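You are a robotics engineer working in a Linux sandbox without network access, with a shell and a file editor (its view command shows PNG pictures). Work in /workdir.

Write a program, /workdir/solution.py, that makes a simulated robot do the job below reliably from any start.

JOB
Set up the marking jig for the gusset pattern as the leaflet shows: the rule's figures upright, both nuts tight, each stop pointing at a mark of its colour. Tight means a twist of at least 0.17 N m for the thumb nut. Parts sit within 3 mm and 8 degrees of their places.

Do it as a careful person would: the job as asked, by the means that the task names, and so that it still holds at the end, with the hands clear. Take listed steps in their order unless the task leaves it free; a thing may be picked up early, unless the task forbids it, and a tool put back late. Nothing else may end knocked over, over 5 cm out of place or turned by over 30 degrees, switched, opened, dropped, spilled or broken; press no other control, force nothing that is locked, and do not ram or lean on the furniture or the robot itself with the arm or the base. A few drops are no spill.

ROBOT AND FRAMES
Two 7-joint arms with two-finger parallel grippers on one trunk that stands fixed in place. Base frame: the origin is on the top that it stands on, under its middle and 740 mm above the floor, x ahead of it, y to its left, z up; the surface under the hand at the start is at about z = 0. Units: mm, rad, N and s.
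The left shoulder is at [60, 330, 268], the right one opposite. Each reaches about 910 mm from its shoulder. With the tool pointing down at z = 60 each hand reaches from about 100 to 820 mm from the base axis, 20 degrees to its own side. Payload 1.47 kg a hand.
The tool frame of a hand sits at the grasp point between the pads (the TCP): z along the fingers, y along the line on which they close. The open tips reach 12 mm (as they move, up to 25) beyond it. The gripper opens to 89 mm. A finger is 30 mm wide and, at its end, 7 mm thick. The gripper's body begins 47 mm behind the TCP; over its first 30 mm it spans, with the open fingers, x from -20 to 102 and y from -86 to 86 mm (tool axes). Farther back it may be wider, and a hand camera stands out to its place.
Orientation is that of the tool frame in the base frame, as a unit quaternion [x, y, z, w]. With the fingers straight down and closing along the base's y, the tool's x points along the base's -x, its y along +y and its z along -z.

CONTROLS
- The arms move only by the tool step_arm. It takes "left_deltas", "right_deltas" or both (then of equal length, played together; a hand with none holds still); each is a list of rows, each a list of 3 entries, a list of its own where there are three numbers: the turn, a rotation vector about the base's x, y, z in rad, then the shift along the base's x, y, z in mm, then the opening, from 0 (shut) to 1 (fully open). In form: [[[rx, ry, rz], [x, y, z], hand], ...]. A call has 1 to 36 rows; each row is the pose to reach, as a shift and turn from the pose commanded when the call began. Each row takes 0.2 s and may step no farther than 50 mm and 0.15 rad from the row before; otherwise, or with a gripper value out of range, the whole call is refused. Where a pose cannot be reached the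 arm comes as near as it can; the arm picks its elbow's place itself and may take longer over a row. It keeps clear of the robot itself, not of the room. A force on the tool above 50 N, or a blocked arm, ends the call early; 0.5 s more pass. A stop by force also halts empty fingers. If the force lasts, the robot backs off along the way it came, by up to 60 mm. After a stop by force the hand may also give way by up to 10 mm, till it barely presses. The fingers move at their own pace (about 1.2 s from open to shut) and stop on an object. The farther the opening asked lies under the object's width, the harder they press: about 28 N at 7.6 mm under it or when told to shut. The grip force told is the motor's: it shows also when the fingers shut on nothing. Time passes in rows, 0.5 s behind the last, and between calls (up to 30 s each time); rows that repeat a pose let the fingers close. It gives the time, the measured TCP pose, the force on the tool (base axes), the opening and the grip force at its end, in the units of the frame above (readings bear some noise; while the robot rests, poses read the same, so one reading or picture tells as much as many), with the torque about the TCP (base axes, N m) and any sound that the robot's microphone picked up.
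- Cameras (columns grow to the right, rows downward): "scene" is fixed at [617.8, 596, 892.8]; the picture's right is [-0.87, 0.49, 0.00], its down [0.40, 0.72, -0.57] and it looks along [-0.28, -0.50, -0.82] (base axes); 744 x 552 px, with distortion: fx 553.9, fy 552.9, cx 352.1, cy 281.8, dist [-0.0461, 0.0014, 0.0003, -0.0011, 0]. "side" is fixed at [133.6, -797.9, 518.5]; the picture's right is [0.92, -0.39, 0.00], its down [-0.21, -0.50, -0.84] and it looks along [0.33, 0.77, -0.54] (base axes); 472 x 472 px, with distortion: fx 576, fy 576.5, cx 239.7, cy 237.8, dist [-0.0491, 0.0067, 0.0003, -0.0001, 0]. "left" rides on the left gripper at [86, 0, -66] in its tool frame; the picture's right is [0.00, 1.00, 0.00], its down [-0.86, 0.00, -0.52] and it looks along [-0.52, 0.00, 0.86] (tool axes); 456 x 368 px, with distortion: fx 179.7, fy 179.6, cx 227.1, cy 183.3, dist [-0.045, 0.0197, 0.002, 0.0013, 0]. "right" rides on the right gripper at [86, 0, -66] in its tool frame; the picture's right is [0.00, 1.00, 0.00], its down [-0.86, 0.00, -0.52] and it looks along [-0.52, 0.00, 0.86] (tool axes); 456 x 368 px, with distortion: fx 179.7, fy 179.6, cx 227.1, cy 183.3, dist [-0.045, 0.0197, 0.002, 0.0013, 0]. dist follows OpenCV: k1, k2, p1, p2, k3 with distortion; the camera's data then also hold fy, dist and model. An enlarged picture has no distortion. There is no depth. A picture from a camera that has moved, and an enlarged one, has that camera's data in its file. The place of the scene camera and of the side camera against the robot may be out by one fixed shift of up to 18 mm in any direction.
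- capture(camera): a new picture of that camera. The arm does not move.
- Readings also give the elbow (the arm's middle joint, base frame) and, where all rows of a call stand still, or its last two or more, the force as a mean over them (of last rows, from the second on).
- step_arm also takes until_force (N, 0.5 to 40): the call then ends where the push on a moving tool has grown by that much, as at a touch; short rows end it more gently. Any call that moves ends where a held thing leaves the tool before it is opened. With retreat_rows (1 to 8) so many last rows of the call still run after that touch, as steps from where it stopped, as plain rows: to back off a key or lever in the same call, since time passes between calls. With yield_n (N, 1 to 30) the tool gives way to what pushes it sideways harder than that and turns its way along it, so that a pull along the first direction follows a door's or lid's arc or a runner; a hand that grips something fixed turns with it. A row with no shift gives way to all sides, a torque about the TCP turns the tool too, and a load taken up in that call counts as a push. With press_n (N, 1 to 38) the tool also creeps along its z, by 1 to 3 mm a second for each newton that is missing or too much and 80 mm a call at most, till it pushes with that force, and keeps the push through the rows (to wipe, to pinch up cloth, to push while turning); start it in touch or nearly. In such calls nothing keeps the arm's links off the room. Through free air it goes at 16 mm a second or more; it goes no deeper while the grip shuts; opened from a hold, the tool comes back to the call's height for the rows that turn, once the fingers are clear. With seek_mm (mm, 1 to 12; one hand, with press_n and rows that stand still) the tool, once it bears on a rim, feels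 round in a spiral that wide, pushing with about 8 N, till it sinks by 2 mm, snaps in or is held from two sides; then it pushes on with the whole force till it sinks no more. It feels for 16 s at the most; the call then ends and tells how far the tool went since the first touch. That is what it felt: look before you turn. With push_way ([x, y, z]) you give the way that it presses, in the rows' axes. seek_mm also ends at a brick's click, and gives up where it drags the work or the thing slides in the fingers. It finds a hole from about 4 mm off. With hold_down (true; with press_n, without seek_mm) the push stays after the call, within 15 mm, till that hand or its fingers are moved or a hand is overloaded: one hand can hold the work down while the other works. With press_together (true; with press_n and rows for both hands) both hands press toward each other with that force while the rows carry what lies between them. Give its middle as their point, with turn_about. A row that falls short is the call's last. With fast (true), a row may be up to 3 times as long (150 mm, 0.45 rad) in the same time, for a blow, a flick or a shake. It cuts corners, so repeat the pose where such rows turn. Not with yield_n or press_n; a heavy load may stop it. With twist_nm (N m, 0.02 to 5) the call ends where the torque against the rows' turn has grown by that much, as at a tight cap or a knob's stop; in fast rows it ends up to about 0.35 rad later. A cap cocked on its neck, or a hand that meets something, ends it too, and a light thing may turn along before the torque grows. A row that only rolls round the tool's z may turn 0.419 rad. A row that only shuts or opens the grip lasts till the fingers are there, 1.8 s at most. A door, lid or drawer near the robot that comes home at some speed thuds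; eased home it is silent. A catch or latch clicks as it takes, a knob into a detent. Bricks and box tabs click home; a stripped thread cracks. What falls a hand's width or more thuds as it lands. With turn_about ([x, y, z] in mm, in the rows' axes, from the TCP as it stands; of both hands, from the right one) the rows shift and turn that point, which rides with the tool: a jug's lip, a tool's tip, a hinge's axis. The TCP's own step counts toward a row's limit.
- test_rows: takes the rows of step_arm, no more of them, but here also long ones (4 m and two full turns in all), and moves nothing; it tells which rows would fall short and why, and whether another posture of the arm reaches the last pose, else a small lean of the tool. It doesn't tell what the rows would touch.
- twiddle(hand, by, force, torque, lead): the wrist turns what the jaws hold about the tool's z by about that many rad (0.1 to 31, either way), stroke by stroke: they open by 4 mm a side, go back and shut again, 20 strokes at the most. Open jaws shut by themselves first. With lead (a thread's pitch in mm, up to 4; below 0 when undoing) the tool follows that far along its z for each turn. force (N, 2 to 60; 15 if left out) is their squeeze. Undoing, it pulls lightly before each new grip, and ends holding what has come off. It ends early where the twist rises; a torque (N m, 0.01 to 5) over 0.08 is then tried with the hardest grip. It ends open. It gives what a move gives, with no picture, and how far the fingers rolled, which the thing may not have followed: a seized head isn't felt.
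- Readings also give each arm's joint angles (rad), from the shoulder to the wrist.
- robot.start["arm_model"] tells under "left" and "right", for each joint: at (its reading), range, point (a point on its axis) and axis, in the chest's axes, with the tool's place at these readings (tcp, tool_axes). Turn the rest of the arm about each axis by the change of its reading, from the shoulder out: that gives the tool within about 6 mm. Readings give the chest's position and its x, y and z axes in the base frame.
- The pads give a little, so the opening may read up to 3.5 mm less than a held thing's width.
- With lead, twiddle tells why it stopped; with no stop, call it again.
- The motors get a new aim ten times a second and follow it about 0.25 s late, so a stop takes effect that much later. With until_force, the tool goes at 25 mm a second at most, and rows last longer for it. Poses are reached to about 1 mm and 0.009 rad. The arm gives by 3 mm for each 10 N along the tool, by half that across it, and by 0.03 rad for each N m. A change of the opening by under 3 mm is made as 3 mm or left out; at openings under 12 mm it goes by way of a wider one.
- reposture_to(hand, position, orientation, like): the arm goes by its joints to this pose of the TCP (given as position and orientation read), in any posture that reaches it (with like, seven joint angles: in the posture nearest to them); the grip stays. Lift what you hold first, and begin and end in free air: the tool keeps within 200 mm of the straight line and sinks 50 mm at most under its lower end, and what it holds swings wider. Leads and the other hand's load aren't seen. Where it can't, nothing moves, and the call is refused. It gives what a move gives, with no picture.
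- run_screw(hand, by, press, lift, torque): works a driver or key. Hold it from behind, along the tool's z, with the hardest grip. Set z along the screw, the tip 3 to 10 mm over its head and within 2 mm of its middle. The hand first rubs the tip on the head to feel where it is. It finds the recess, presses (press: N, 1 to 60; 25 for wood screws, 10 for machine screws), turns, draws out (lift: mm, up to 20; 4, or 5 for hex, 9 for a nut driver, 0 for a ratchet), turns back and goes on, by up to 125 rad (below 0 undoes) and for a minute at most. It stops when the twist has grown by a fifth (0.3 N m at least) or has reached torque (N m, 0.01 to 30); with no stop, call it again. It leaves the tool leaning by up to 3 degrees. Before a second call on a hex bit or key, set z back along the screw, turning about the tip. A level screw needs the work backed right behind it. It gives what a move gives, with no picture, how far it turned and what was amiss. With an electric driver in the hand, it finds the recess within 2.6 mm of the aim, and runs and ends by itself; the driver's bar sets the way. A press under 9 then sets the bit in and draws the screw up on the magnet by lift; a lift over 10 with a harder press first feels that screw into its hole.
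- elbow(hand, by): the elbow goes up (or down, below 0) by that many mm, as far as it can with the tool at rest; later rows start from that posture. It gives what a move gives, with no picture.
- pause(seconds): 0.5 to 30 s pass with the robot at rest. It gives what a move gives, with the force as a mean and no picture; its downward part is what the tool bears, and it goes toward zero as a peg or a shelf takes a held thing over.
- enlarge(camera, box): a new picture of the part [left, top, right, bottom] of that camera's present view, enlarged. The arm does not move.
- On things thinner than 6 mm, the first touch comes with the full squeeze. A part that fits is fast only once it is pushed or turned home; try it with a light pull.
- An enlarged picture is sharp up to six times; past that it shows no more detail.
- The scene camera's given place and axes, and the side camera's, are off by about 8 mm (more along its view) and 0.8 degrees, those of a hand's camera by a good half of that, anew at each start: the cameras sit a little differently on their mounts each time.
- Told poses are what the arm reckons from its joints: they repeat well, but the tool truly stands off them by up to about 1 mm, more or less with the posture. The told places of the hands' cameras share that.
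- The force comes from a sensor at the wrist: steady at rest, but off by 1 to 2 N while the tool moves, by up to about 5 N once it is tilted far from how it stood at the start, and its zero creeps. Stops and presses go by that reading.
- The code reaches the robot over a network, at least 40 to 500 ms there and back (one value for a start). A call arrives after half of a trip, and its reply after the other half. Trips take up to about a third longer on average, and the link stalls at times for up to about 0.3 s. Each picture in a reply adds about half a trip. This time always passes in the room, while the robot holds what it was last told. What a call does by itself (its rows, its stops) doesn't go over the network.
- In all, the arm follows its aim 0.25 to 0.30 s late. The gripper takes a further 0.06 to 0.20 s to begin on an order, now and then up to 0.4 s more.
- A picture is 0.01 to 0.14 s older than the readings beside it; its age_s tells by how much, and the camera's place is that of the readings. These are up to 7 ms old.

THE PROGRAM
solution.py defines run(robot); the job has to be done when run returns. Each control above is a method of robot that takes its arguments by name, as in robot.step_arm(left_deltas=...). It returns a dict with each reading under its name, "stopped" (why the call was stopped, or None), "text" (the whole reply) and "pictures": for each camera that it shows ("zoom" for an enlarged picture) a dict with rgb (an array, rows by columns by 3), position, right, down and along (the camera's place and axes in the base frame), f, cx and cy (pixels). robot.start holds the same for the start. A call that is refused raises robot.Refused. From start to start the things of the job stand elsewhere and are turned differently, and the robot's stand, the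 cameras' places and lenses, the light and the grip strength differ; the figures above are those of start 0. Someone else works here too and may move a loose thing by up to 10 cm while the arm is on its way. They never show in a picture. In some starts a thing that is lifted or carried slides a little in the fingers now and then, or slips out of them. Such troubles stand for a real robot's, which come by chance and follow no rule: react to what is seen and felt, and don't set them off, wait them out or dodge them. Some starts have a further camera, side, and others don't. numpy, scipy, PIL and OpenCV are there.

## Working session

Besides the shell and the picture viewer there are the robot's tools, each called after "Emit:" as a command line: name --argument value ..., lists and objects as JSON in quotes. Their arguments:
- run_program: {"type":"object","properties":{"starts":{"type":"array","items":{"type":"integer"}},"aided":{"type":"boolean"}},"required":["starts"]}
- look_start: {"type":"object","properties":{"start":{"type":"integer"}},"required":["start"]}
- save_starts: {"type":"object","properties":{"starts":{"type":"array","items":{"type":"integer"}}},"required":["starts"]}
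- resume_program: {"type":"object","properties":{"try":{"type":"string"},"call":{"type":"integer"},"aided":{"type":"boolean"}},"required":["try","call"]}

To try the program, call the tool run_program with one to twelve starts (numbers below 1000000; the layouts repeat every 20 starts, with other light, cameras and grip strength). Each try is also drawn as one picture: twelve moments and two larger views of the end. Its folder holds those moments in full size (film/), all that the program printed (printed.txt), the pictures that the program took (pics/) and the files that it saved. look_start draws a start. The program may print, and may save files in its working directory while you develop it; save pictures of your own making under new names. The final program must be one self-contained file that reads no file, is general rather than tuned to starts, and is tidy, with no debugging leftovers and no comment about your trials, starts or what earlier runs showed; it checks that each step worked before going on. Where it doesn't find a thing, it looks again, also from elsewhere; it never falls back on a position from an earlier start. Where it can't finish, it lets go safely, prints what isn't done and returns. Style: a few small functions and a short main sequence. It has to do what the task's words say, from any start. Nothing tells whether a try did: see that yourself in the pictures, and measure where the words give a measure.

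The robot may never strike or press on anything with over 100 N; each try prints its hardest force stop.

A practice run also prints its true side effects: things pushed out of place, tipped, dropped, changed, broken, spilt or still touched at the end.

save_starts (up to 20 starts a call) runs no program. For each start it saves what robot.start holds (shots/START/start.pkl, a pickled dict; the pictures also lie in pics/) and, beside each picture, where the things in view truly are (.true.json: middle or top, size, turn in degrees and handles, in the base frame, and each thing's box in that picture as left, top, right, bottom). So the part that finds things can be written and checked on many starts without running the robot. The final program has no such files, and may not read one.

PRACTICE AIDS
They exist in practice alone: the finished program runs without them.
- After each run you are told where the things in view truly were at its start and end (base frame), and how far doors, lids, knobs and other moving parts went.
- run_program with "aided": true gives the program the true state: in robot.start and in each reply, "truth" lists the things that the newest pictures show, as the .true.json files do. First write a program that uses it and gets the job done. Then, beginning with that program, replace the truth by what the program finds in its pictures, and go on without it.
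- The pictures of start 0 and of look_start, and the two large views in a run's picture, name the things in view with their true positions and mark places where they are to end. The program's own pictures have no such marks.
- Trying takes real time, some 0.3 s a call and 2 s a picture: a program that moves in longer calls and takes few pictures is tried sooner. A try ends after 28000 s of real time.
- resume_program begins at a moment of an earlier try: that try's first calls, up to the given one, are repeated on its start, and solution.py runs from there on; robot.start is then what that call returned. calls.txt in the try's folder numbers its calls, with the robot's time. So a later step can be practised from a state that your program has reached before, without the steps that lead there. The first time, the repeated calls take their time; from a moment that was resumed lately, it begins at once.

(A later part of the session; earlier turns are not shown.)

Emit:
run_program --starts '[82,83,87,91,90,93,94,95,80,81,84,89]' --aided true

```text
start 82: the program ran to its end; ended at 1874 s after 1060 calls; force stops 0; side effects: none; picture: runs/029_start82/film.png
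truly, at the start (base frame, mm): marking jig middle [332.0, 148.0, 18.0], turned 155.0 degrees; gusset pattern middle [364.0, 541.0, 22.0], turned -9.0 degrees; inch rule middle [352.0, 464.0, 23.0], turned -9.0 degrees; end fence middle [275.0, 395.0, 21.0], turned 81.0 degrees; short pencil middle [234.0, 422.0, 61.0], turned -99.0 degrees; try square middle [226.0, -222.0, 17.0], turned -81.0 degrees; brass weight middle [236.0, -322.0, 25.0], turned -81.0 degrees; brass weight middle [316.0, -269.0, 25.0], turned 74.0 degrees; red notch stop middle [326.0, -213.0, 23.0], turned -74.0 degrees; yellow notch stop middle [437.0, -89.0, 16.0], turned -148.0 degrees; red notch stop middle [445.0, -318.0, 23.0], turned 54.0 degrees; blue notch stop middle [362.0, -160.0, 25.0], turned -81.0 degrees; red notch stop middle [546.0, -150.0, 16.0], turned 104.0 degrees; yellow notch stop middle [378.0, -259.0, 25.0], turned -81.0 degrees; blue notch stop middle [453.0, -247.0, 25.0], turned -81.0 degrees; thumb nut middle [383.0, 355.0, 12.0], turned 171.0 degrees
truly, at the end (base frame, mm): marking jig middle [332.0, 148.0, 18.0], turned 155.0 degrees; gusset pattern middle [342.0, 169.0, 21.0], turned 155.0 degrees; inch rule middle [322.0, 127.0, 22.0], turned 155.0 degrees; end fence middle [499.0, 114.0, 23.0], turned 155.0 degrees; short pencil middle [195.0, 262.0, 60.0], turned -87.0 degrees; try square middle [306.0, 182.0, 32.0], turned 155.0 degrees; brass weight middle [246.0, 217.0, 40.0], turned -124.0 degrees; brass weight middle [421.0, 136.0, 40.0], turned 139.0 degrees; red notch stop middle [427.0, 51.0, 24.0], turned 155.0 degrees; yellow notch stop middle [242.0, 138.0, 24.0], turned 157.0 degrees; red notch stop middle [288.0, 116.0, 24.0], turned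 155.0 degrees; blue notch stop middle [312.0, 105.0, 24.0], turned 155.0 degrees; red notch stop middle [358.0, 83.0, 24.0], turned 155.0 degrees; yellow notch stop middle [404.0, 62.0, 24.0], turned 155.0 degrees; blue notch stop middle [197.0, 159.0, 24.0], turned 155.0 degrees; thumb nut middle [170.0, 199.0, 30.0], turned 112.0 degrees
Looking again: the robot refused: -7.070350697631441 is not a number from -6.98132 to 6.98132.
Trying again: the try square does not lie as expected.
The jig is set up.

start 83: the program ran to its end; ended at 1973 s after 1051 calls; force stops 0; side effects: none; picture: runs/029_start83/film.png
truly, at the start (base frame, mm): marking jig middle [363.0, 258.0, 18.0], turned 2.0 degrees; gusset pattern middle [337.0, 600.0, 22.0], turned 0.0 degrees; inch rule middle [336.0, 522.0, 23.0], turned 0.0 degrees; end fence middle [316.0, 462.0, 24.0], turned -90.0 degrees; short pencil middle [226.0, 462.0, 61.0], turned -90.0 degrees; try square middle [248.0, -90.0, 17.0], turned 0.0 degrees; brass weight middle [418.0, -167.0, 25.0], turned 116.0 degrees; brass weight middle [325.0, -177.0, 25.0], turned 9.0 degrees; red notch stop middle [337.0, -51.0, 23.0], turned 180.0 degrees; yellow notch stop middle [429.0, 12.0, 23.0], turned -162.0 degrees; red notch stop middle [529.0, -209.0, 8.0], turned 6.0 degrees; blue notch stop middle [349.0, -16.0, 15.0], turned 4.0 degrees; red notch stop middle [424.0, -35.0, 15.0], turned -15.0 degrees; yellow notch stop middle [402.0, -109.0, 25.0], turned -80.0 degrees; blue notch stop middle [564.0, -78.0, 8.0], turned 67.0 degrees; thumb nut middle [406.0, 461.0, 20.0], turned -90.0 degrees
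truly, at the end (base frame, mm): marking jig middle [363.0, 258.0, 18.0], turned 2.0 degrees; gusset pattern middle [365.0, 235.0, 21.0], turned 3.0 degrees; inch rule middle [361.0, 281.0, 22.0], turned 3.0 degrees; end fence middle [200.0, 211.0, 23.0], turned -178.0 degrees; short pencil middle [537.0, 221.0, 60.0], turned -81.0 degrees; try square middle [402.0, 239.0, 32.0], turned 3.0 degrees; brass weight middle [280.0, 227.0, 40.0], turned 57.0 degrees; brass weight middle [473.0, 235.0, 40.0], turned 60.0 degrees; red notch stop middle [234.0, 300.0, 24.0], turned 3.0 degrees; yellow notch stop middle [259.0, 301.0, 24.0], turned 3.0 degrees; red notch stop middle [310.0, 303.0, 24.0], turned 2.0 degrees; blue notch stop middle [361.0, 306.0, 24.0], turned 3.0 degrees; red notch stop middle [387.0, 307.0, 24.0], turned 3.0 degrees; yellow notch stop middle [437.0, 309.0, 24.0], turned 2.0 degrees; blue notch stop middle [488.0, 311.0, 24.0], turned 3.0 degrees; thumb nut middle [194.0, 274.0, 30.0], turned 169.0 degrees
The jig is set up.

start 87: the program ran to its end; ended at 1627 s after 931 calls; force stops 0; side effects: none; picture: runs/029_start87/film.png
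truly, at the start (base frame, mm): marking jig middle [329.0, -157.0, 18.0], turned 169.0 degrees; gusset pattern middle [283.0, 193.0, 22.0], turned 18.0 degrees; inch rule middle [307.0, 119.0, 23.0], turned 18.0 degrees; end fence middle [307.0, 55.0, 24.0], turned -72.0 degrees; short pencil middle [221.0, 27.0, 61.0], turned -72.0 degrees; try square middle [273.0, -485.0, 17.0], turned -137.0 degrees; brass weight middle [433.0, -573.0, 25.0], turned -50.0 degrees; brass weight middle [266.0, -597.0, 25.0], turned -25.0 degrees; red notch stop middle [408.0, -475.0, 25.0], turned -83.0 degrees; yellow notch stop middle [478.0, -341.0, 16.0], turned 113.0 degrees; red notch stop middle [533.0, -572.0, 23.0], turned 147.0 degrees; blue notch stop middle [402.0, -425.0, 25.0], turned -83.0 degrees; red notch stop middle [577.0, -500.0, 8.0], turned -165.0 degrees; yellow notch stop middle [414.0, -524.0, 25.0], turned -83.0 degrees; blue notch stop middle [489.0, -516.0, 25.0], turned -83.0 degrees; thumb nut middle [407.0, 76.0, 15.0], turned 122.0 degrees
truly, at the end (base frame, mm): marking jig middle [329.0, -157.0, 18.0], turned 169.0 degrees; gusset pattern middle [333.0, -134.0, 21.0], turned 169.0 degrees; inch rule middle [325.0, -179.0, 22.0], turned 169.0 degrees; end fence middle [499.0, -150.0, 23.0], turned -11.0 degrees; short pencil middle [169.0, -80.0, 60.0], turned 175.0 degrees; try square middle [296.0, -129.0, 32.0], turned 168.0 degrees; brass weight middle [419.0, -147.0, 40.0], turned 58.0 degrees; brass weight middle [228.0, -109.0, 40.0], turned -4.0 degrees; red notch stop middle [370.0, -214.0, 24.0], turned 169.0 degrees; yellow notch stop middle [245.0, -189.0, 24.0], turned 169.0 degrees; red notch stop middle [445.0, -228.0,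 24.0], turned 169.0 degrees; blue notch stop middle [320.0, -204.0, 24.0], turned 169.0 degrees; red notch stop middle [295.0, -198.0, 24.0], turned 169.0 degrees; yellow notch stop middle [420.0, -223.0, 24.0], turned 169.0 degrees; blue notch stop middle [195.0, -179.0, 24.0], turned 169.0 degrees; thumb nut middle [160.0, -147.0, 30.0], turned 145.0 degrees
The jig is set up.

start 91: the program ran to its end; ended at 2110 s after 1108 calls; force stops 0; side effects: none; picture: runs/029_start91/film.png
truly, at the start (base frame, mm): marking jig middle [267.0, 89.0, 18.0], turned 41.0 degrees; gusset pattern middle [352.0, 501.0, 22.0], turned -13.0 degrees; inch rule middle [334.0, 425.0, 23.0], turned -13.0 degrees; end fence middle [301.0, 371.0, 24.0], turned -103.0 degrees; short pencil middle [213.0, 392.0, 61.0], turned -103.0 degrees; try square middle [260.0, -218.0, 17.0], turned -123.0 degrees; brass weight middle [248.0, -334.0, 25.0], turned 68.0 degrees; brass weight middle [346.0, -355.0, 25.0], turned -153.0 degrees; red notch stop middle [328.0, -271.0, 23.0], turned -88.0 degrees; yellow notch stop middle [545.0, -173.0, 8.0], turned 88.0 degrees; red notch stop middle [426.0, -370.0, 23.0], turned 91.0 degrees; blue notch stop middle [414.0, -202.0, 23.0], turned 179.0 degrees; red notch stop middle [530.0, -246.0, 16.0], turned -93.0 degrees; yellow notch stop middle [374.0, -306.0, 25.0], turned -95.0 degrees; blue notch stop middle [409.0, -316.0, 15.0], turned -34.0 degrees; thumb nut middle [389.0, 351.0, 20.0], turned -103.0 degrees
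truly, at the end (base frame, mm): marking jig middle [267.0, 89.0, 18.0], turned 41.0 degrees; gusset pattern middle [282.0, 73.0, 21.0], turned 41.0 degrees; inch rule middle [251.0, 107.0, 22.0], turned 41.0 degrees; end fence middle [169.0, -50.0, 23.0], turned 41.0 degrees; short pencil middle [426.0, 169.0, 60.0], turned -75.0 degrees; try square middle [309.0, 99.0, 32.0], turned 42.0 degrees; brass weight middle [222.0, 13.0, 40.0], turned -147.0 degrees; brass weight middle [366.0, 140.0, 40.0], turned 102.0 degrees; red notch stop middle [198.0, 92.0, 24.0], turned 41.0 degrees; yellow notch stop middle [293.0, 176.0, 24.0], turned 41.0 degrees; red notch stop middle [140.0, 41.0, 24.0], turned 41.0 degrees; blue notch stop middle [235.0, 125.0, 24.0], turned 41.0 degrees; red notch stop middle [254.0, 142.0, 24.0], turned 41.0 degrees; yellow notch stop middle [159.0, 59.0, 24.0], turned 41.0 degrees; blue notch stop middle [331.0, 209.0, 24.0], turned 41.0 degrees; thumb nut middle [125.0, -4.0, 30.0], turned 170.0 degrees
The jig is set up.

start 90: the program ran to its end; ended at 1780 s after 983 calls; force stops 0; side effects: none; picture: runs/029_start90/film.png
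truly, at the start (base frame, mm): marking jig middle [277.0, 141.0, 18.0], turned 166.0 degrees; gusset pattern middle [351.0, 637.0, 22.0], turned -1.0 degrees; inch rule middle [350.0, 559.0, 23.0], turned -1.0 degrees; end fence middle [180.0, 504.0, 21.0], turned -136.0 degrees; short pencil middle [239.0, 500.0, 61.0], turned -91.0 degrees; try square middle [216.0, -99.0, 17.0], turned -91.0 degrees; brass weight middle [204.0, -181.0, 25.0], turned -60.0 degrees; brass weight middle [364.0, -210.0, 25.0], turned -166.0 degrees; red notch stop middle [279.0, -87.0, 23.0], turned -42.0 degrees; yellow notch stop middle [465.0, -56.0, 23.0], turned -112.0 degrees; red notch stop middle [435.0, -213.0, 25.0], turned -91.0 degrees; blue notch stop middle [397.0, -36.0, 20.0], turned 131.0 degrees; red notch stop middle [412.0, -107.0, 23.0], turned 124.0 degrees; yellow notch stop middle [360.0, -162.0, 25.0], turned -91.0 degrees; blue notch stop middle [507.0, -135.0, 16.0], turned 139.0 degrees; thumb nut middle [418.0, 480.0, 14.0], turned -116.0 degrees
truly, at the end (base frame, mm): marking jig middle [277.0, 141.0, 18.0], turned 166.0 degrees; gusset pattern middle [282.0, 163.0, 21.0], turned 166.0 degrees; inch rule middle [272.0, 118.0, 22.0], turned 166.0 degrees; end fence middle [447.0, 140.0, 23.0], turned 166.0 degrees; short pencil middle [121.0, 226.0, 60.0], turned -18.0 degrees; try square middle [244.0, 170.0, 32.0], turned 166.0 degrees; brass weight middle [179.0, 194.0, 40.0], turned -27.0 degrees; brass weight middle [367.0, 146.0, 40.0], turned 170.0 degrees; red notch stop middle [241.0, 101.0, 24.0], turned 166.0 degrees; yellow notch stop middle [364.0, 70.0, 24.0], turned 166.0 degrees; red notch stop middle [389.0, 64.0, 24.0], turned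 166.0 degrees; blue notch stop middle [266.0, 95.0, 24.0], turned 166.0 degrees; red notch stop middle [315.0, 82.0, 24.0], turned 166.0 degrees; yellow notch stop middle [191.0, 113.0, 24.0], turned 166.0 degrees; blue notch stop middle [142.0, 126.0, 24.0], turned 166.0 degrees; thumb nut middle [108.0, 160.0, 30.0], turned 8.0 degrees
Trying again: the blue stop did not come up.
Trying again: the blue stop does not lie as expected.
Trying again: the pencil does not lie as expected.
The jig is set up.

start 93: the program ran to its end; ended at 3101 s after 1771 calls; force stops 0; side effects: none; picture: runs/029_start93/film.png
truly, at the start (base frame, mm): marking jig middle [300.0, 170.0, 18.0], turned -90.0 degrees; gusset pattern middle [220.0, 577.0, 22.0], turned 2.0 degrees; inch rule middle [223.0, 499.0, 23.0], turned 2.0 degrees; end fence middle [204.0, 438.0, 24.0], turned -88.0 degrees; short pencil middle [114.0, 436.0, 61.0], turned -88.0 degrees; try square middle [155.0, -127.0, 17.0], turned -87.0 degrees; brass weight middle [239.0, -107.0, 25.0], turned 3.0 degrees; brass weight middle [227.0, -191.0, 25.0], turned 160.0 degrees; red notch stop middle [336.0, -138.0, 22.0], turned 99.0 degrees; yellow notch stop middle [393.0, -53.0, 23.0], turned -63.0 degrees; red notch stop middle [421.0, -229.0, 27.0], turned -51.0 degrees; blue notch stop middle [342.0, -80.0, 15.0], turned -2.0 degrees; red notch stop middle [408.0, -132.0, 23.0], turned 174.0 degrees; yellow notch stop middle [303.0, -180.0, 25.0], turned -87.0 degrees; blue notch stop middle [379.0, -175.0, 25.0], turned -87.0 degrees; thumb nut middle [294.0, 441.0, 20.0], turned -88.0 degrees
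truly, at the end (base frame, mm): marking jig middle [300.0, 170.0, 18.0], turned -90.0 degrees; gusset pattern middle [277.0, 169.0, 21.0], turned -90.0 degrees; inch rule middle [323.0, 170.0, 22.0], turned -90.0 degrees; end fence middle [260.0, 335.0, 23.0], turned -90.0 degrees; short pencil middle [114.0, 435.0, 61.0], turned -88.0 degrees; try square middle [279.0, 134.0, 32.0], turned -90.0 degrees; brass weight middle [274.0, 255.0, 40.0], turned -84.0 degrees; brass weight middle [273.0, 63.0, 40.0], turned 54.0 degrees; red notch stop middle [347.0, 145.0, 24.0], turned -91.0 degrees; yellow notch stop middle [347.0, 272.0, 24.0], turned -92.0 degrees; red notch stop middle [347.0, 297.0, 24.0], turned -90.0 degrees; blue notch stop middle [348.0, 43.0, 24.0], turned -90.0 degrees; red notch stop middle [348.0, 221.0, 24.0], turned -90.0 degrees; yellow notch stop middle [348.0, 94.0, 24.0], turned -90.0 degrees; blue notch stop middle [348.0, 170.0, 24.0], turned -91.0 degrees; thumb nut middle [323.0, 2.0, 30.0], turned 18.0 degrees
Looking again: the blue stop could not be fitted.
Looking again: the blue stop could not be fitted.
Looking again: no grasp reaches the pencil.
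Looking again: no grasp reaches the pencil.
Looking again: no grasp reaches the pencil.
Not done: no grasp reaches the pencil. Still to be fitted: pencil.

start 94: the program ran to its end; ended at 1564 s after 900 calls; force stops 0; side effects: none; picture: runs/029_start94/film.png
truly, at the start (base frame, mm): marking jig middle [334.0, 176.0, 18.0], turned 175.0 degrees; gusset pattern middle [376.0, 564.0, 22.0], turned 2.0 degrees; inch rule middle [378.0, 486.0, 23.0], turned 2.0 degrees; end fence middle [350.0, 389.0, 20.0], turned 46.0 degrees; short pencil middle [270.0, 424.0, 61.0], turned -88.0 degrees; try square middle [271.0, -135.0, 17.0], turned 95.0 degrees; brass weight middle [297.0, -237.0, 25.0], turned 103.0 degrees; brass weight middle [368.0, -119.0, 25.0], turned -103.0 degrees; red notch stop middle [422.0, -136.0, 25.0], turned -92.0 degrees; yellow notch stop middle [504.0, -68.0, 25.0], turned 35.0 degrees; red notch stop middle [509.0, -282.0, 13.0], turned 70.0 degrees; blue notch stop middle [422.0, -39.0, 16.0], turned -11.0 degrees; red notch stop middle [531.0, -136.0, 23.0], turned 22.0 degrees; yellow notch stop middle [420.0, -186.0, 25.0], turned -92.0 degrees; blue notch stop middle [496.0, -188.0, 25.0], turned -92.0 degrees; thumb nut middle [445.0, 406.0, 16.0], turned -69.0 degrees
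truly, at the end (base frame, mm): marking jig middle [334.0, 176.0, 18.0], turned 175.0 degrees; gusset pattern middle [335.0, 199.0, 21.0], turned 175.0 degrees; inch rule middle [333.0, 153.0, 22.0], turned 175.0 degrees; end fence middle [502.0, 202.0, 23.0], turned -5.0 degrees; short pencil middle [166.0, 235.0, 60.0], turned -109.0 degrees; try square middle [297.0, 199.0, 32.0], turned 175.0 degrees; brass weight middle [229.0, 212.0, 40.0], turned -107.0 degrees; brass weight middle [421.0, 195.0, 40.0], turned -153.0 degrees; red notch stop middle [457.0, 118.0, 24.0], turned 175.0 degrees; yellow notch stop middle [254.0, 135.0, 24.0], turned 175.0 degrees; red notch stop middle [304.0, 131.0, 24.0], turned 175.0 degrees; blue notch stop middle [203.0, 139.0, 24.0], turned 175.0 degrees; red notch stop middle [381.0, 125.0, 24.0], turned 176.0 degrees; yellow notch stop middle [432.0, 121.0, 24.0], turned 175.0 degrees; blue notch stop middle [330.0, 129.0, 24.0], turned 176.0 degrees; thumb nut middle [165.0, 167.0, 30.0], turned -38.0 degrees
Trying again: the nut does not lie as expected.
The jig is set up.

start 95: the program ran to its end; ended at 1575 s after 820 calls; force stops 0; side effects: none; picture: runs/029_start95/film.png
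truly, at the start (base frame, mm): marking jig middle [350.0, 70.0, 18.0], turned -90.0 degrees; gusset pattern middle [339.0, 492.0, 22.0], turned -14.0 degrees; inch rule middle [320.0, 417.0, 23.0], turned -14.0 degrees; end fence middle [253.0, 393.0, 21.0], turned 84.0 degrees; short pencil middle [198.0, 385.0, 61.0], turned -104.0 degrees; try square middle [193.0, -261.0, 17.0], turned -85.0 degrees; brass weight middle [255.0, -375.0, 25.0], turned 157.0 degrees; brass weight middle [280.0, -245.0, 25.0], turned 119.0 degrees; red notch stop middle [338.0, -258.0, 25.0], turned -85.0 degrees; yellow notch stop middle [479.0, -132.0, 16.0], turned 158.0 degrees; red notch stop middle [460.0, -360.0, 23.0], turned 121.0 degrees; blue notch stop middle [334.0, -208.0, 25.0], turned -85.0 degrees; red notch stop middle [448.0, -226.0, 23.0], turned 5.0 degrees; yellow notch stop middle [296.0, -303.0, 23.0], turned 172.0 degrees; blue notch stop middle [418.0, -301.0, 25.0], turned -85.0 degrees; thumb nut middle [373.0, 341.0, 20.0], turned -104.0 degrees
truly, at the end (base frame, mm): marking jig middle [350.0, 70.0, 18.0], turned -90.0 degrees; gusset pattern middle [327.0, 70.0, 21.0], turned -90.0 degrees; inch rule middle [373.0, 70.0, 22.0], turned -90.0 degrees; end fence middle [310.0, 235.0, 23.0], turned 90.0 degrees; short pencil middle [305.0, -102.0, 60.0], turned 50.0 degrees; try square middle [329.0, 33.0, 32.0], turned -89.0 degrees; brass weight middle [323.0, -38.0, 40.0], turned -99.0 degrees; brass weight middle [323.0, 155.0, 40.0], turned -60.0 degrees; red notch stop middle [397.0, 198.0, 24.0], turned -90.0 degrees; yellow notch stop middle [397.0, 172.0, 24.0], turned -90.0 degrees; red notch stop middle [397.0, 45.0, 24.0], turned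 -90.0 degrees; blue notch stop middle [397.0, 70.0, 24.0], turned -90.0 degrees; red notch stop middle [397.0, 121.0, 24.0], turned -90.0 degrees; yellow notch stop middle [398.0, -6.0, 24.0], turned -90.0 degrees; blue notch stop middle [398.0, -56.0, 24.0], turned -90.0 degrees; thumb nut middle [373.0, -98.0, 30.0], turned -162.0 degrees
The jig is set up.

start 80: the program ran to its end; ended at 1614 s after 781 calls; force stops 0; side effects: none; picture: runs/029_start80/film.png
truly, at the start (base frame, mm): marking jig middle [400.0, 20.0, 18.0], turned -90.0 degrees; gusset pattern middle [425.0, 448.0, 22.0], turned -9.0 degrees; inch rule middle [414.0, 371.0, 23.0], turned -9.0 degrees; end fence middle [385.0, 315.0, 24.0], turned -99.0 degrees; short pencil middle [296.0, 328.0, 61.0], turned -99.0 degrees; try square middle [253.0, -263.0, 17.0], turned -127.0 degrees; brass weight middle [250.0, -348.0, 25.0], turned -103.0 degrees; brass weight middle [347.0, -285.0, 25.0], turned -66.0 degrees; red notch stop middle [413.0, -289.0, 25.0], turned -93.0 degrees; yellow notch stop middle [519.0, -257.0, 23.0], turned -72.0 degrees; red notch stop middle [514.0, -400.0, 21.0], turned 177.0 degrees; blue notch stop middle [416.0, -239.0, 25.0], turned -93.0 degrees; red notch stop middle [489.0, -293.0, 25.0], turned -93.0 degrees; yellow notch stop middle [441.0, -369.0, 15.0], turned 145.0 degrees; blue notch stop middle [524.0, -343.0, 23.0], turned 143.0 degrees; thumb nut middle [474.0, 301.0, 20.0], turned -99.0 degrees
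truly, at the end (base frame, mm): marking jig middle [400.0, 20.0, 18.0], turned -90.0 degrees; gusset pattern middle [377.0, 20.0, 21.0], turned -90.0 degrees; inch rule middle [423.0, 20.0, 22.0], turned -90.0 degrees; end fence middle [359.0, 185.0, 23.0], turned 90.0 degrees; short pencil middle [356.0, -152.0, 60.0], turned 100.0 degrees; try square middle [379.0, -17.0, 32.0], turned -90.0 degrees; brass weight middle [373.0, -88.0, 40.0], turned 3.0 degrees; brass weight middle [373.0, 105.0, 40.0], turned 71.0 degrees; red notch stop middle [447.0, 148.0, 24.0], turned -90.0 degrees; yellow notch stop middle [447.0, 122.0, 24.0], turned -90.0 degrees; red notch stop middle [448.0, -5.0, 24.0], turned -90.0 degrees; blue notch stop middle [447.0, 21.0, 24.0], turned -90.0 degrees; red notch stop middle [447.0, 71.0, 24.0], turned -89.0 degrees; yellow notch stop middle [448.0, -56.0, 24.0], turned -90.0 degrees; blue notch stop middle [447.0, -106.0, 24.0], turned -89.0 degrees; thumb nut middle [422.0, 188.0, 30.0], turned -31.0 degrees
The jig is set up.

start 81: the program ran to its end; ended at 1423 s after 774 calls; force stops 0; side effects: none; picture: runs/029_start81/film.png
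truly, at the start (base frame, mm): marking jig middle [336.0, 23.0, 18.0], turned 24.0 degrees; gusset pattern middle [408.0, 445.0, 22.0], turned -5.0 degrees; inch rule middle [402.0, 367.0, 23.0], turned -5.0 degrees; end fence middle [378.0, 309.0, 24.0], turned -95.0 degrees; short pencil middle [288.0, 316.0, 61.0], turned -95.0 degrees; try square middle [239.0, -220.0, 17.0], turned -123.0 degrees; brass weight middle [212.0, -345.0, 25.0], turned -108.0 degrees; brass weight middle [321.0, -311.0, 25.0], turned -49.0 degrees; red notch stop middle [383.0, -304.0, 25.0], turned -108.0 degrees; yellow notch stop middle [545.0, -202.0, 16.0], turned 175.0 degrees; red notch stop middle [425.0, -422.0, 25.0], turned -108.0 degrees; blue notch stop middle [442.0, -251.0, 23.0], turned -23.0 degrees; red notch stop middle [601.0, -336.0, 8.0], turned -66.0 degrees; yellow notch stop middle [394.0, -390.0, 23.0], turned -34.0 degrees; blue notch stop middle [440.0, -375.0, 25.0], turned -108.0 degrees; thumb nut middle [482.0, 298.0, 15.0], turned 41.0 degrees
truly, at the end (base frame, mm): marking jig middle [336.0, 23.0, 18.0], turned 24.0 degrees; gusset pattern middle [346.0, 2.0, 21.0], turned 24.0 degrees; inch rule middle [328.0, 44.0, 22.0], turned 23.0 degrees; end fence middle [201.0, -80.0, 23.0], turned 24.0 degrees; short pencil middle [512.0, 51.0, 60.0], turned 171.0 degrees; try square middle [379.0, 20.0, 32.0], turned 24.0 degrees; brass weight middle [270.0, -36.0, 40.0], turned 9.0 degrees; brass weight middle [447.0, 41.0, 40.0], turned 19.0 degrees; red notch stop middle [270.0, 47.0, 24.0], turned 23.0 degrees; yellow notch stop middle [387.0, 98.0, 24.0], turned 23.0 degrees; red notch stop middle [200.0, 16.0, 24.0], turned 23.0 degrees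; blue notch stop middle [318.0, 67.0, 24.0], turned 24.0 degrees; red notch stop middle [341.0, 77.0, 24.0], turned 23.0 degrees; yellow notch stop middle [224.0, 27.0, 24.0], turned 24.0 degrees; blue notch stop middle [434.0, 118.0, 24.0], turned 23.0 degrees; thumb nut middle [173.0, -23.0, 30.0], turned -49.0 degrees
The jig is set up.

start 84: the program ran to its end; ended at 2514 s after 1200 calls; force stops 0; side effects: none; picture: runs/029_start84/film.png
truly, at the start (base frame, mm): marking jig middle [316.0, 20.0, 18.0], turned -96.0 degrees; gusset pattern middle [332.0, 435.0, 22.0], turned 5.0 degrees; inch rule middle [339.0, 357.0, 23.0], turned 5.0 degrees; end fence middle [267.0, 291.0, 18.0], turned 172.0 degrees; short pencil middle [235.0, 287.0, 61.0], turned -85.0 degrees; try square middle [220.0, -309.0, 17.0], turned -146.0 degrees; brass weight middle [275.0, -422.0, 25.0], turned 52.0 degrees; brass weight middle [378.0, -401.0, 25.0], turned -107.0 degrees; red notch stop middle [323.0, -305.0, 23.0], turned -102.0 degrees; yellow notch stop middle [445.0, -234.0, 25.0], turned -81.0 degrees; red notch stop middle [442.0, -443.0, 16.0], turned 73.0 degrees; blue notch stop middle [370.0, -246.0, 25.0], turned -81.0 degrees; red notch stop middle [486.0, -297.0, 23.0], turned -80.0 degrees; yellow notch stop middle [443.0, -359.0, 23.0], turned 143.0 degrees; blue notch stop middle [547.0, -367.0, 16.0], turned 139.0 degrees; thumb nut middle [414.0, 304.0, 20.0], turned -85.0 degrees
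truly, at the end (base frame, mm): marking jig middle [316.0, 20.0, 18.0], turned -96.0 degrees; gusset pattern middle [332.0, 435.0, 22.0], turned 5.0 degrees; inch rule middle [339.0, 18.0, 22.0], turned -96.0 degrees; end fence middle [267.0, 291.0, 18.0], turned 172.0 degrees; short pencil middle [235.0, 287.0, 61.0], turned -85.0 degrees; try square middle [220.0, -309.0, 17.0], turned -146.0 degrees; brass weight middle [275.0, -422.0, 25.0], turned 52.0 degrees; brass weight middle [378.0, -401.0, 25.0], turned -107.0 degrees; red notch stop middle [323.0, -305.0, 23.0], turned -102.0 degrees; yellow notch stop middle [445.0, -234.0, 25.0], turned -81.0 degrees; red notch stop middle [442.0, -443.0, 16.0], turned 73.0 degrees; blue notch stop middle [370.0, -246.0, 25.0], turned -81.0 degrees; red notch stop middle [486.0, -297.0, 23.0], turned -80.0 degrees; yellow notch stop middle [443.0, -359.0, 23.0], turned 143.0 degrees; blue notch stop middle [547.0, -367.0, 16.0], turned 139.0 degrees; thumb nut middle [355.0, 185.0, 30.0], turned 46.0 degrees
Trying again: the fingers missed the rule.
Trying again: the fingers missed the rule.
Trying again: the fingers missed the rule.
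Trying again: the fingers missed the rule.
Trying again: the rule has slipped.
Looking again: a nut is not tight.
Trying again: the nut does not go in.
Looking again: the nut does not lie as expected.
Looking again: the nut was not found.
Not done: the nut was not found. Still to be fitted: pattern, pencil, fence, try square, weight, red stop, yellow stop, blue stop, nut.

start 89: the program ran to its end; ended at 1685 s after 817 calls; force stops 0; side effects: none; picture: runs/029_start89/film.png
truly, at the start (base frame, mm): marking jig middle [333.0, 16.0, 18.0], turned 33.0 degrees; gusset pattern middle [351.0, 446.0, 22.0], turned 13.0 degrees; inch rule middle [368.0, 370.0, 23.0], turned 13.0 degrees; end fence middle [255.0, 238.0, 15.0], turned 109.0 degrees; short pencil middle [275.0, 287.0, 61.0], turned -77.0 degrees; try square middle [244.0, -257.0, 17.0], turned -92.0 degrees; brass weight middle [333.0, -232.0, 25.0], turned -48.0 degrees; brass weight middle [374.0, -354.0, 25.0], turned -30.0 degrees; red notch stop middle [388.0, -271.0, 25.0], turned -92.0 degrees; yellow notch stop middle [546.0, -233.0, 16.0], turned 70.0 degrees; red notch stop middle [470.0, -406.0, 27.0], turned -106.0 degrees; blue notch stop middle [409.0, -196.0, 27.0], turned 177.0 degrees; red notch stop middle [464.0, -274.0, 25.0], turned -92.0 degrees; yellow notch stop middle [307.0, -298.0, 23.0], turned -163.0 degrees; blue notch stop middle [463.0, -324.0, 25.0], turned -92.0 degrees; thumb nut middle [405.0, 310.0, 14.0], turned 84.0 degrees
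truly, at the end (base frame, mm): marking jig middle [333.0, 16.0, 18.0], turned 33.0 degrees; gusset pattern middle [345.0, -3.0, 21.0], turned 33.0 degrees; inch rule middle [320.0, 35.0, 22.0], turned 33.0 degrees; end fence middle [217.0, -107.0, 23.0], turned 33.0 degrees; short pencil middle [502.0, 72.0, 60.0], turned 166.0 degrees; try square middle [375.0, 19.0, 32.0], turned 33.0 degrees; brass weight middle [277.0, -54.0, 40.0], turned 46.0 degrees; brass weight middle [439.0, 52.0, 40.0], turned 19.0 degrees; red notch stop middle [329.0, 70.0, 24.0], turned 34.0 degrees; yellow notch stop middle [222.0, 1.0, 24.0], turned 33.0 degrees; red notch stop middle [265.0, 28.0, 24.0], turned 33.0 degrees; blue notch stop middle [413.0, 125.0, 24.0], turned 33.0 degrees; red notch stop middle [201.0, -13.0, 24.0], turned 33.0 degrees; yellow notch stop middle [371.0, 98.0, 24.0], turned 33.0 degrees; blue notch stop middle [307.0, 56.0, 24.0], turned 33.0 degrees; thumb nut middle [461.0, 127.0, 30.0], turned -37.0 degrees
Trying again: the nut does not lie as expected.
The jig is set up.
```

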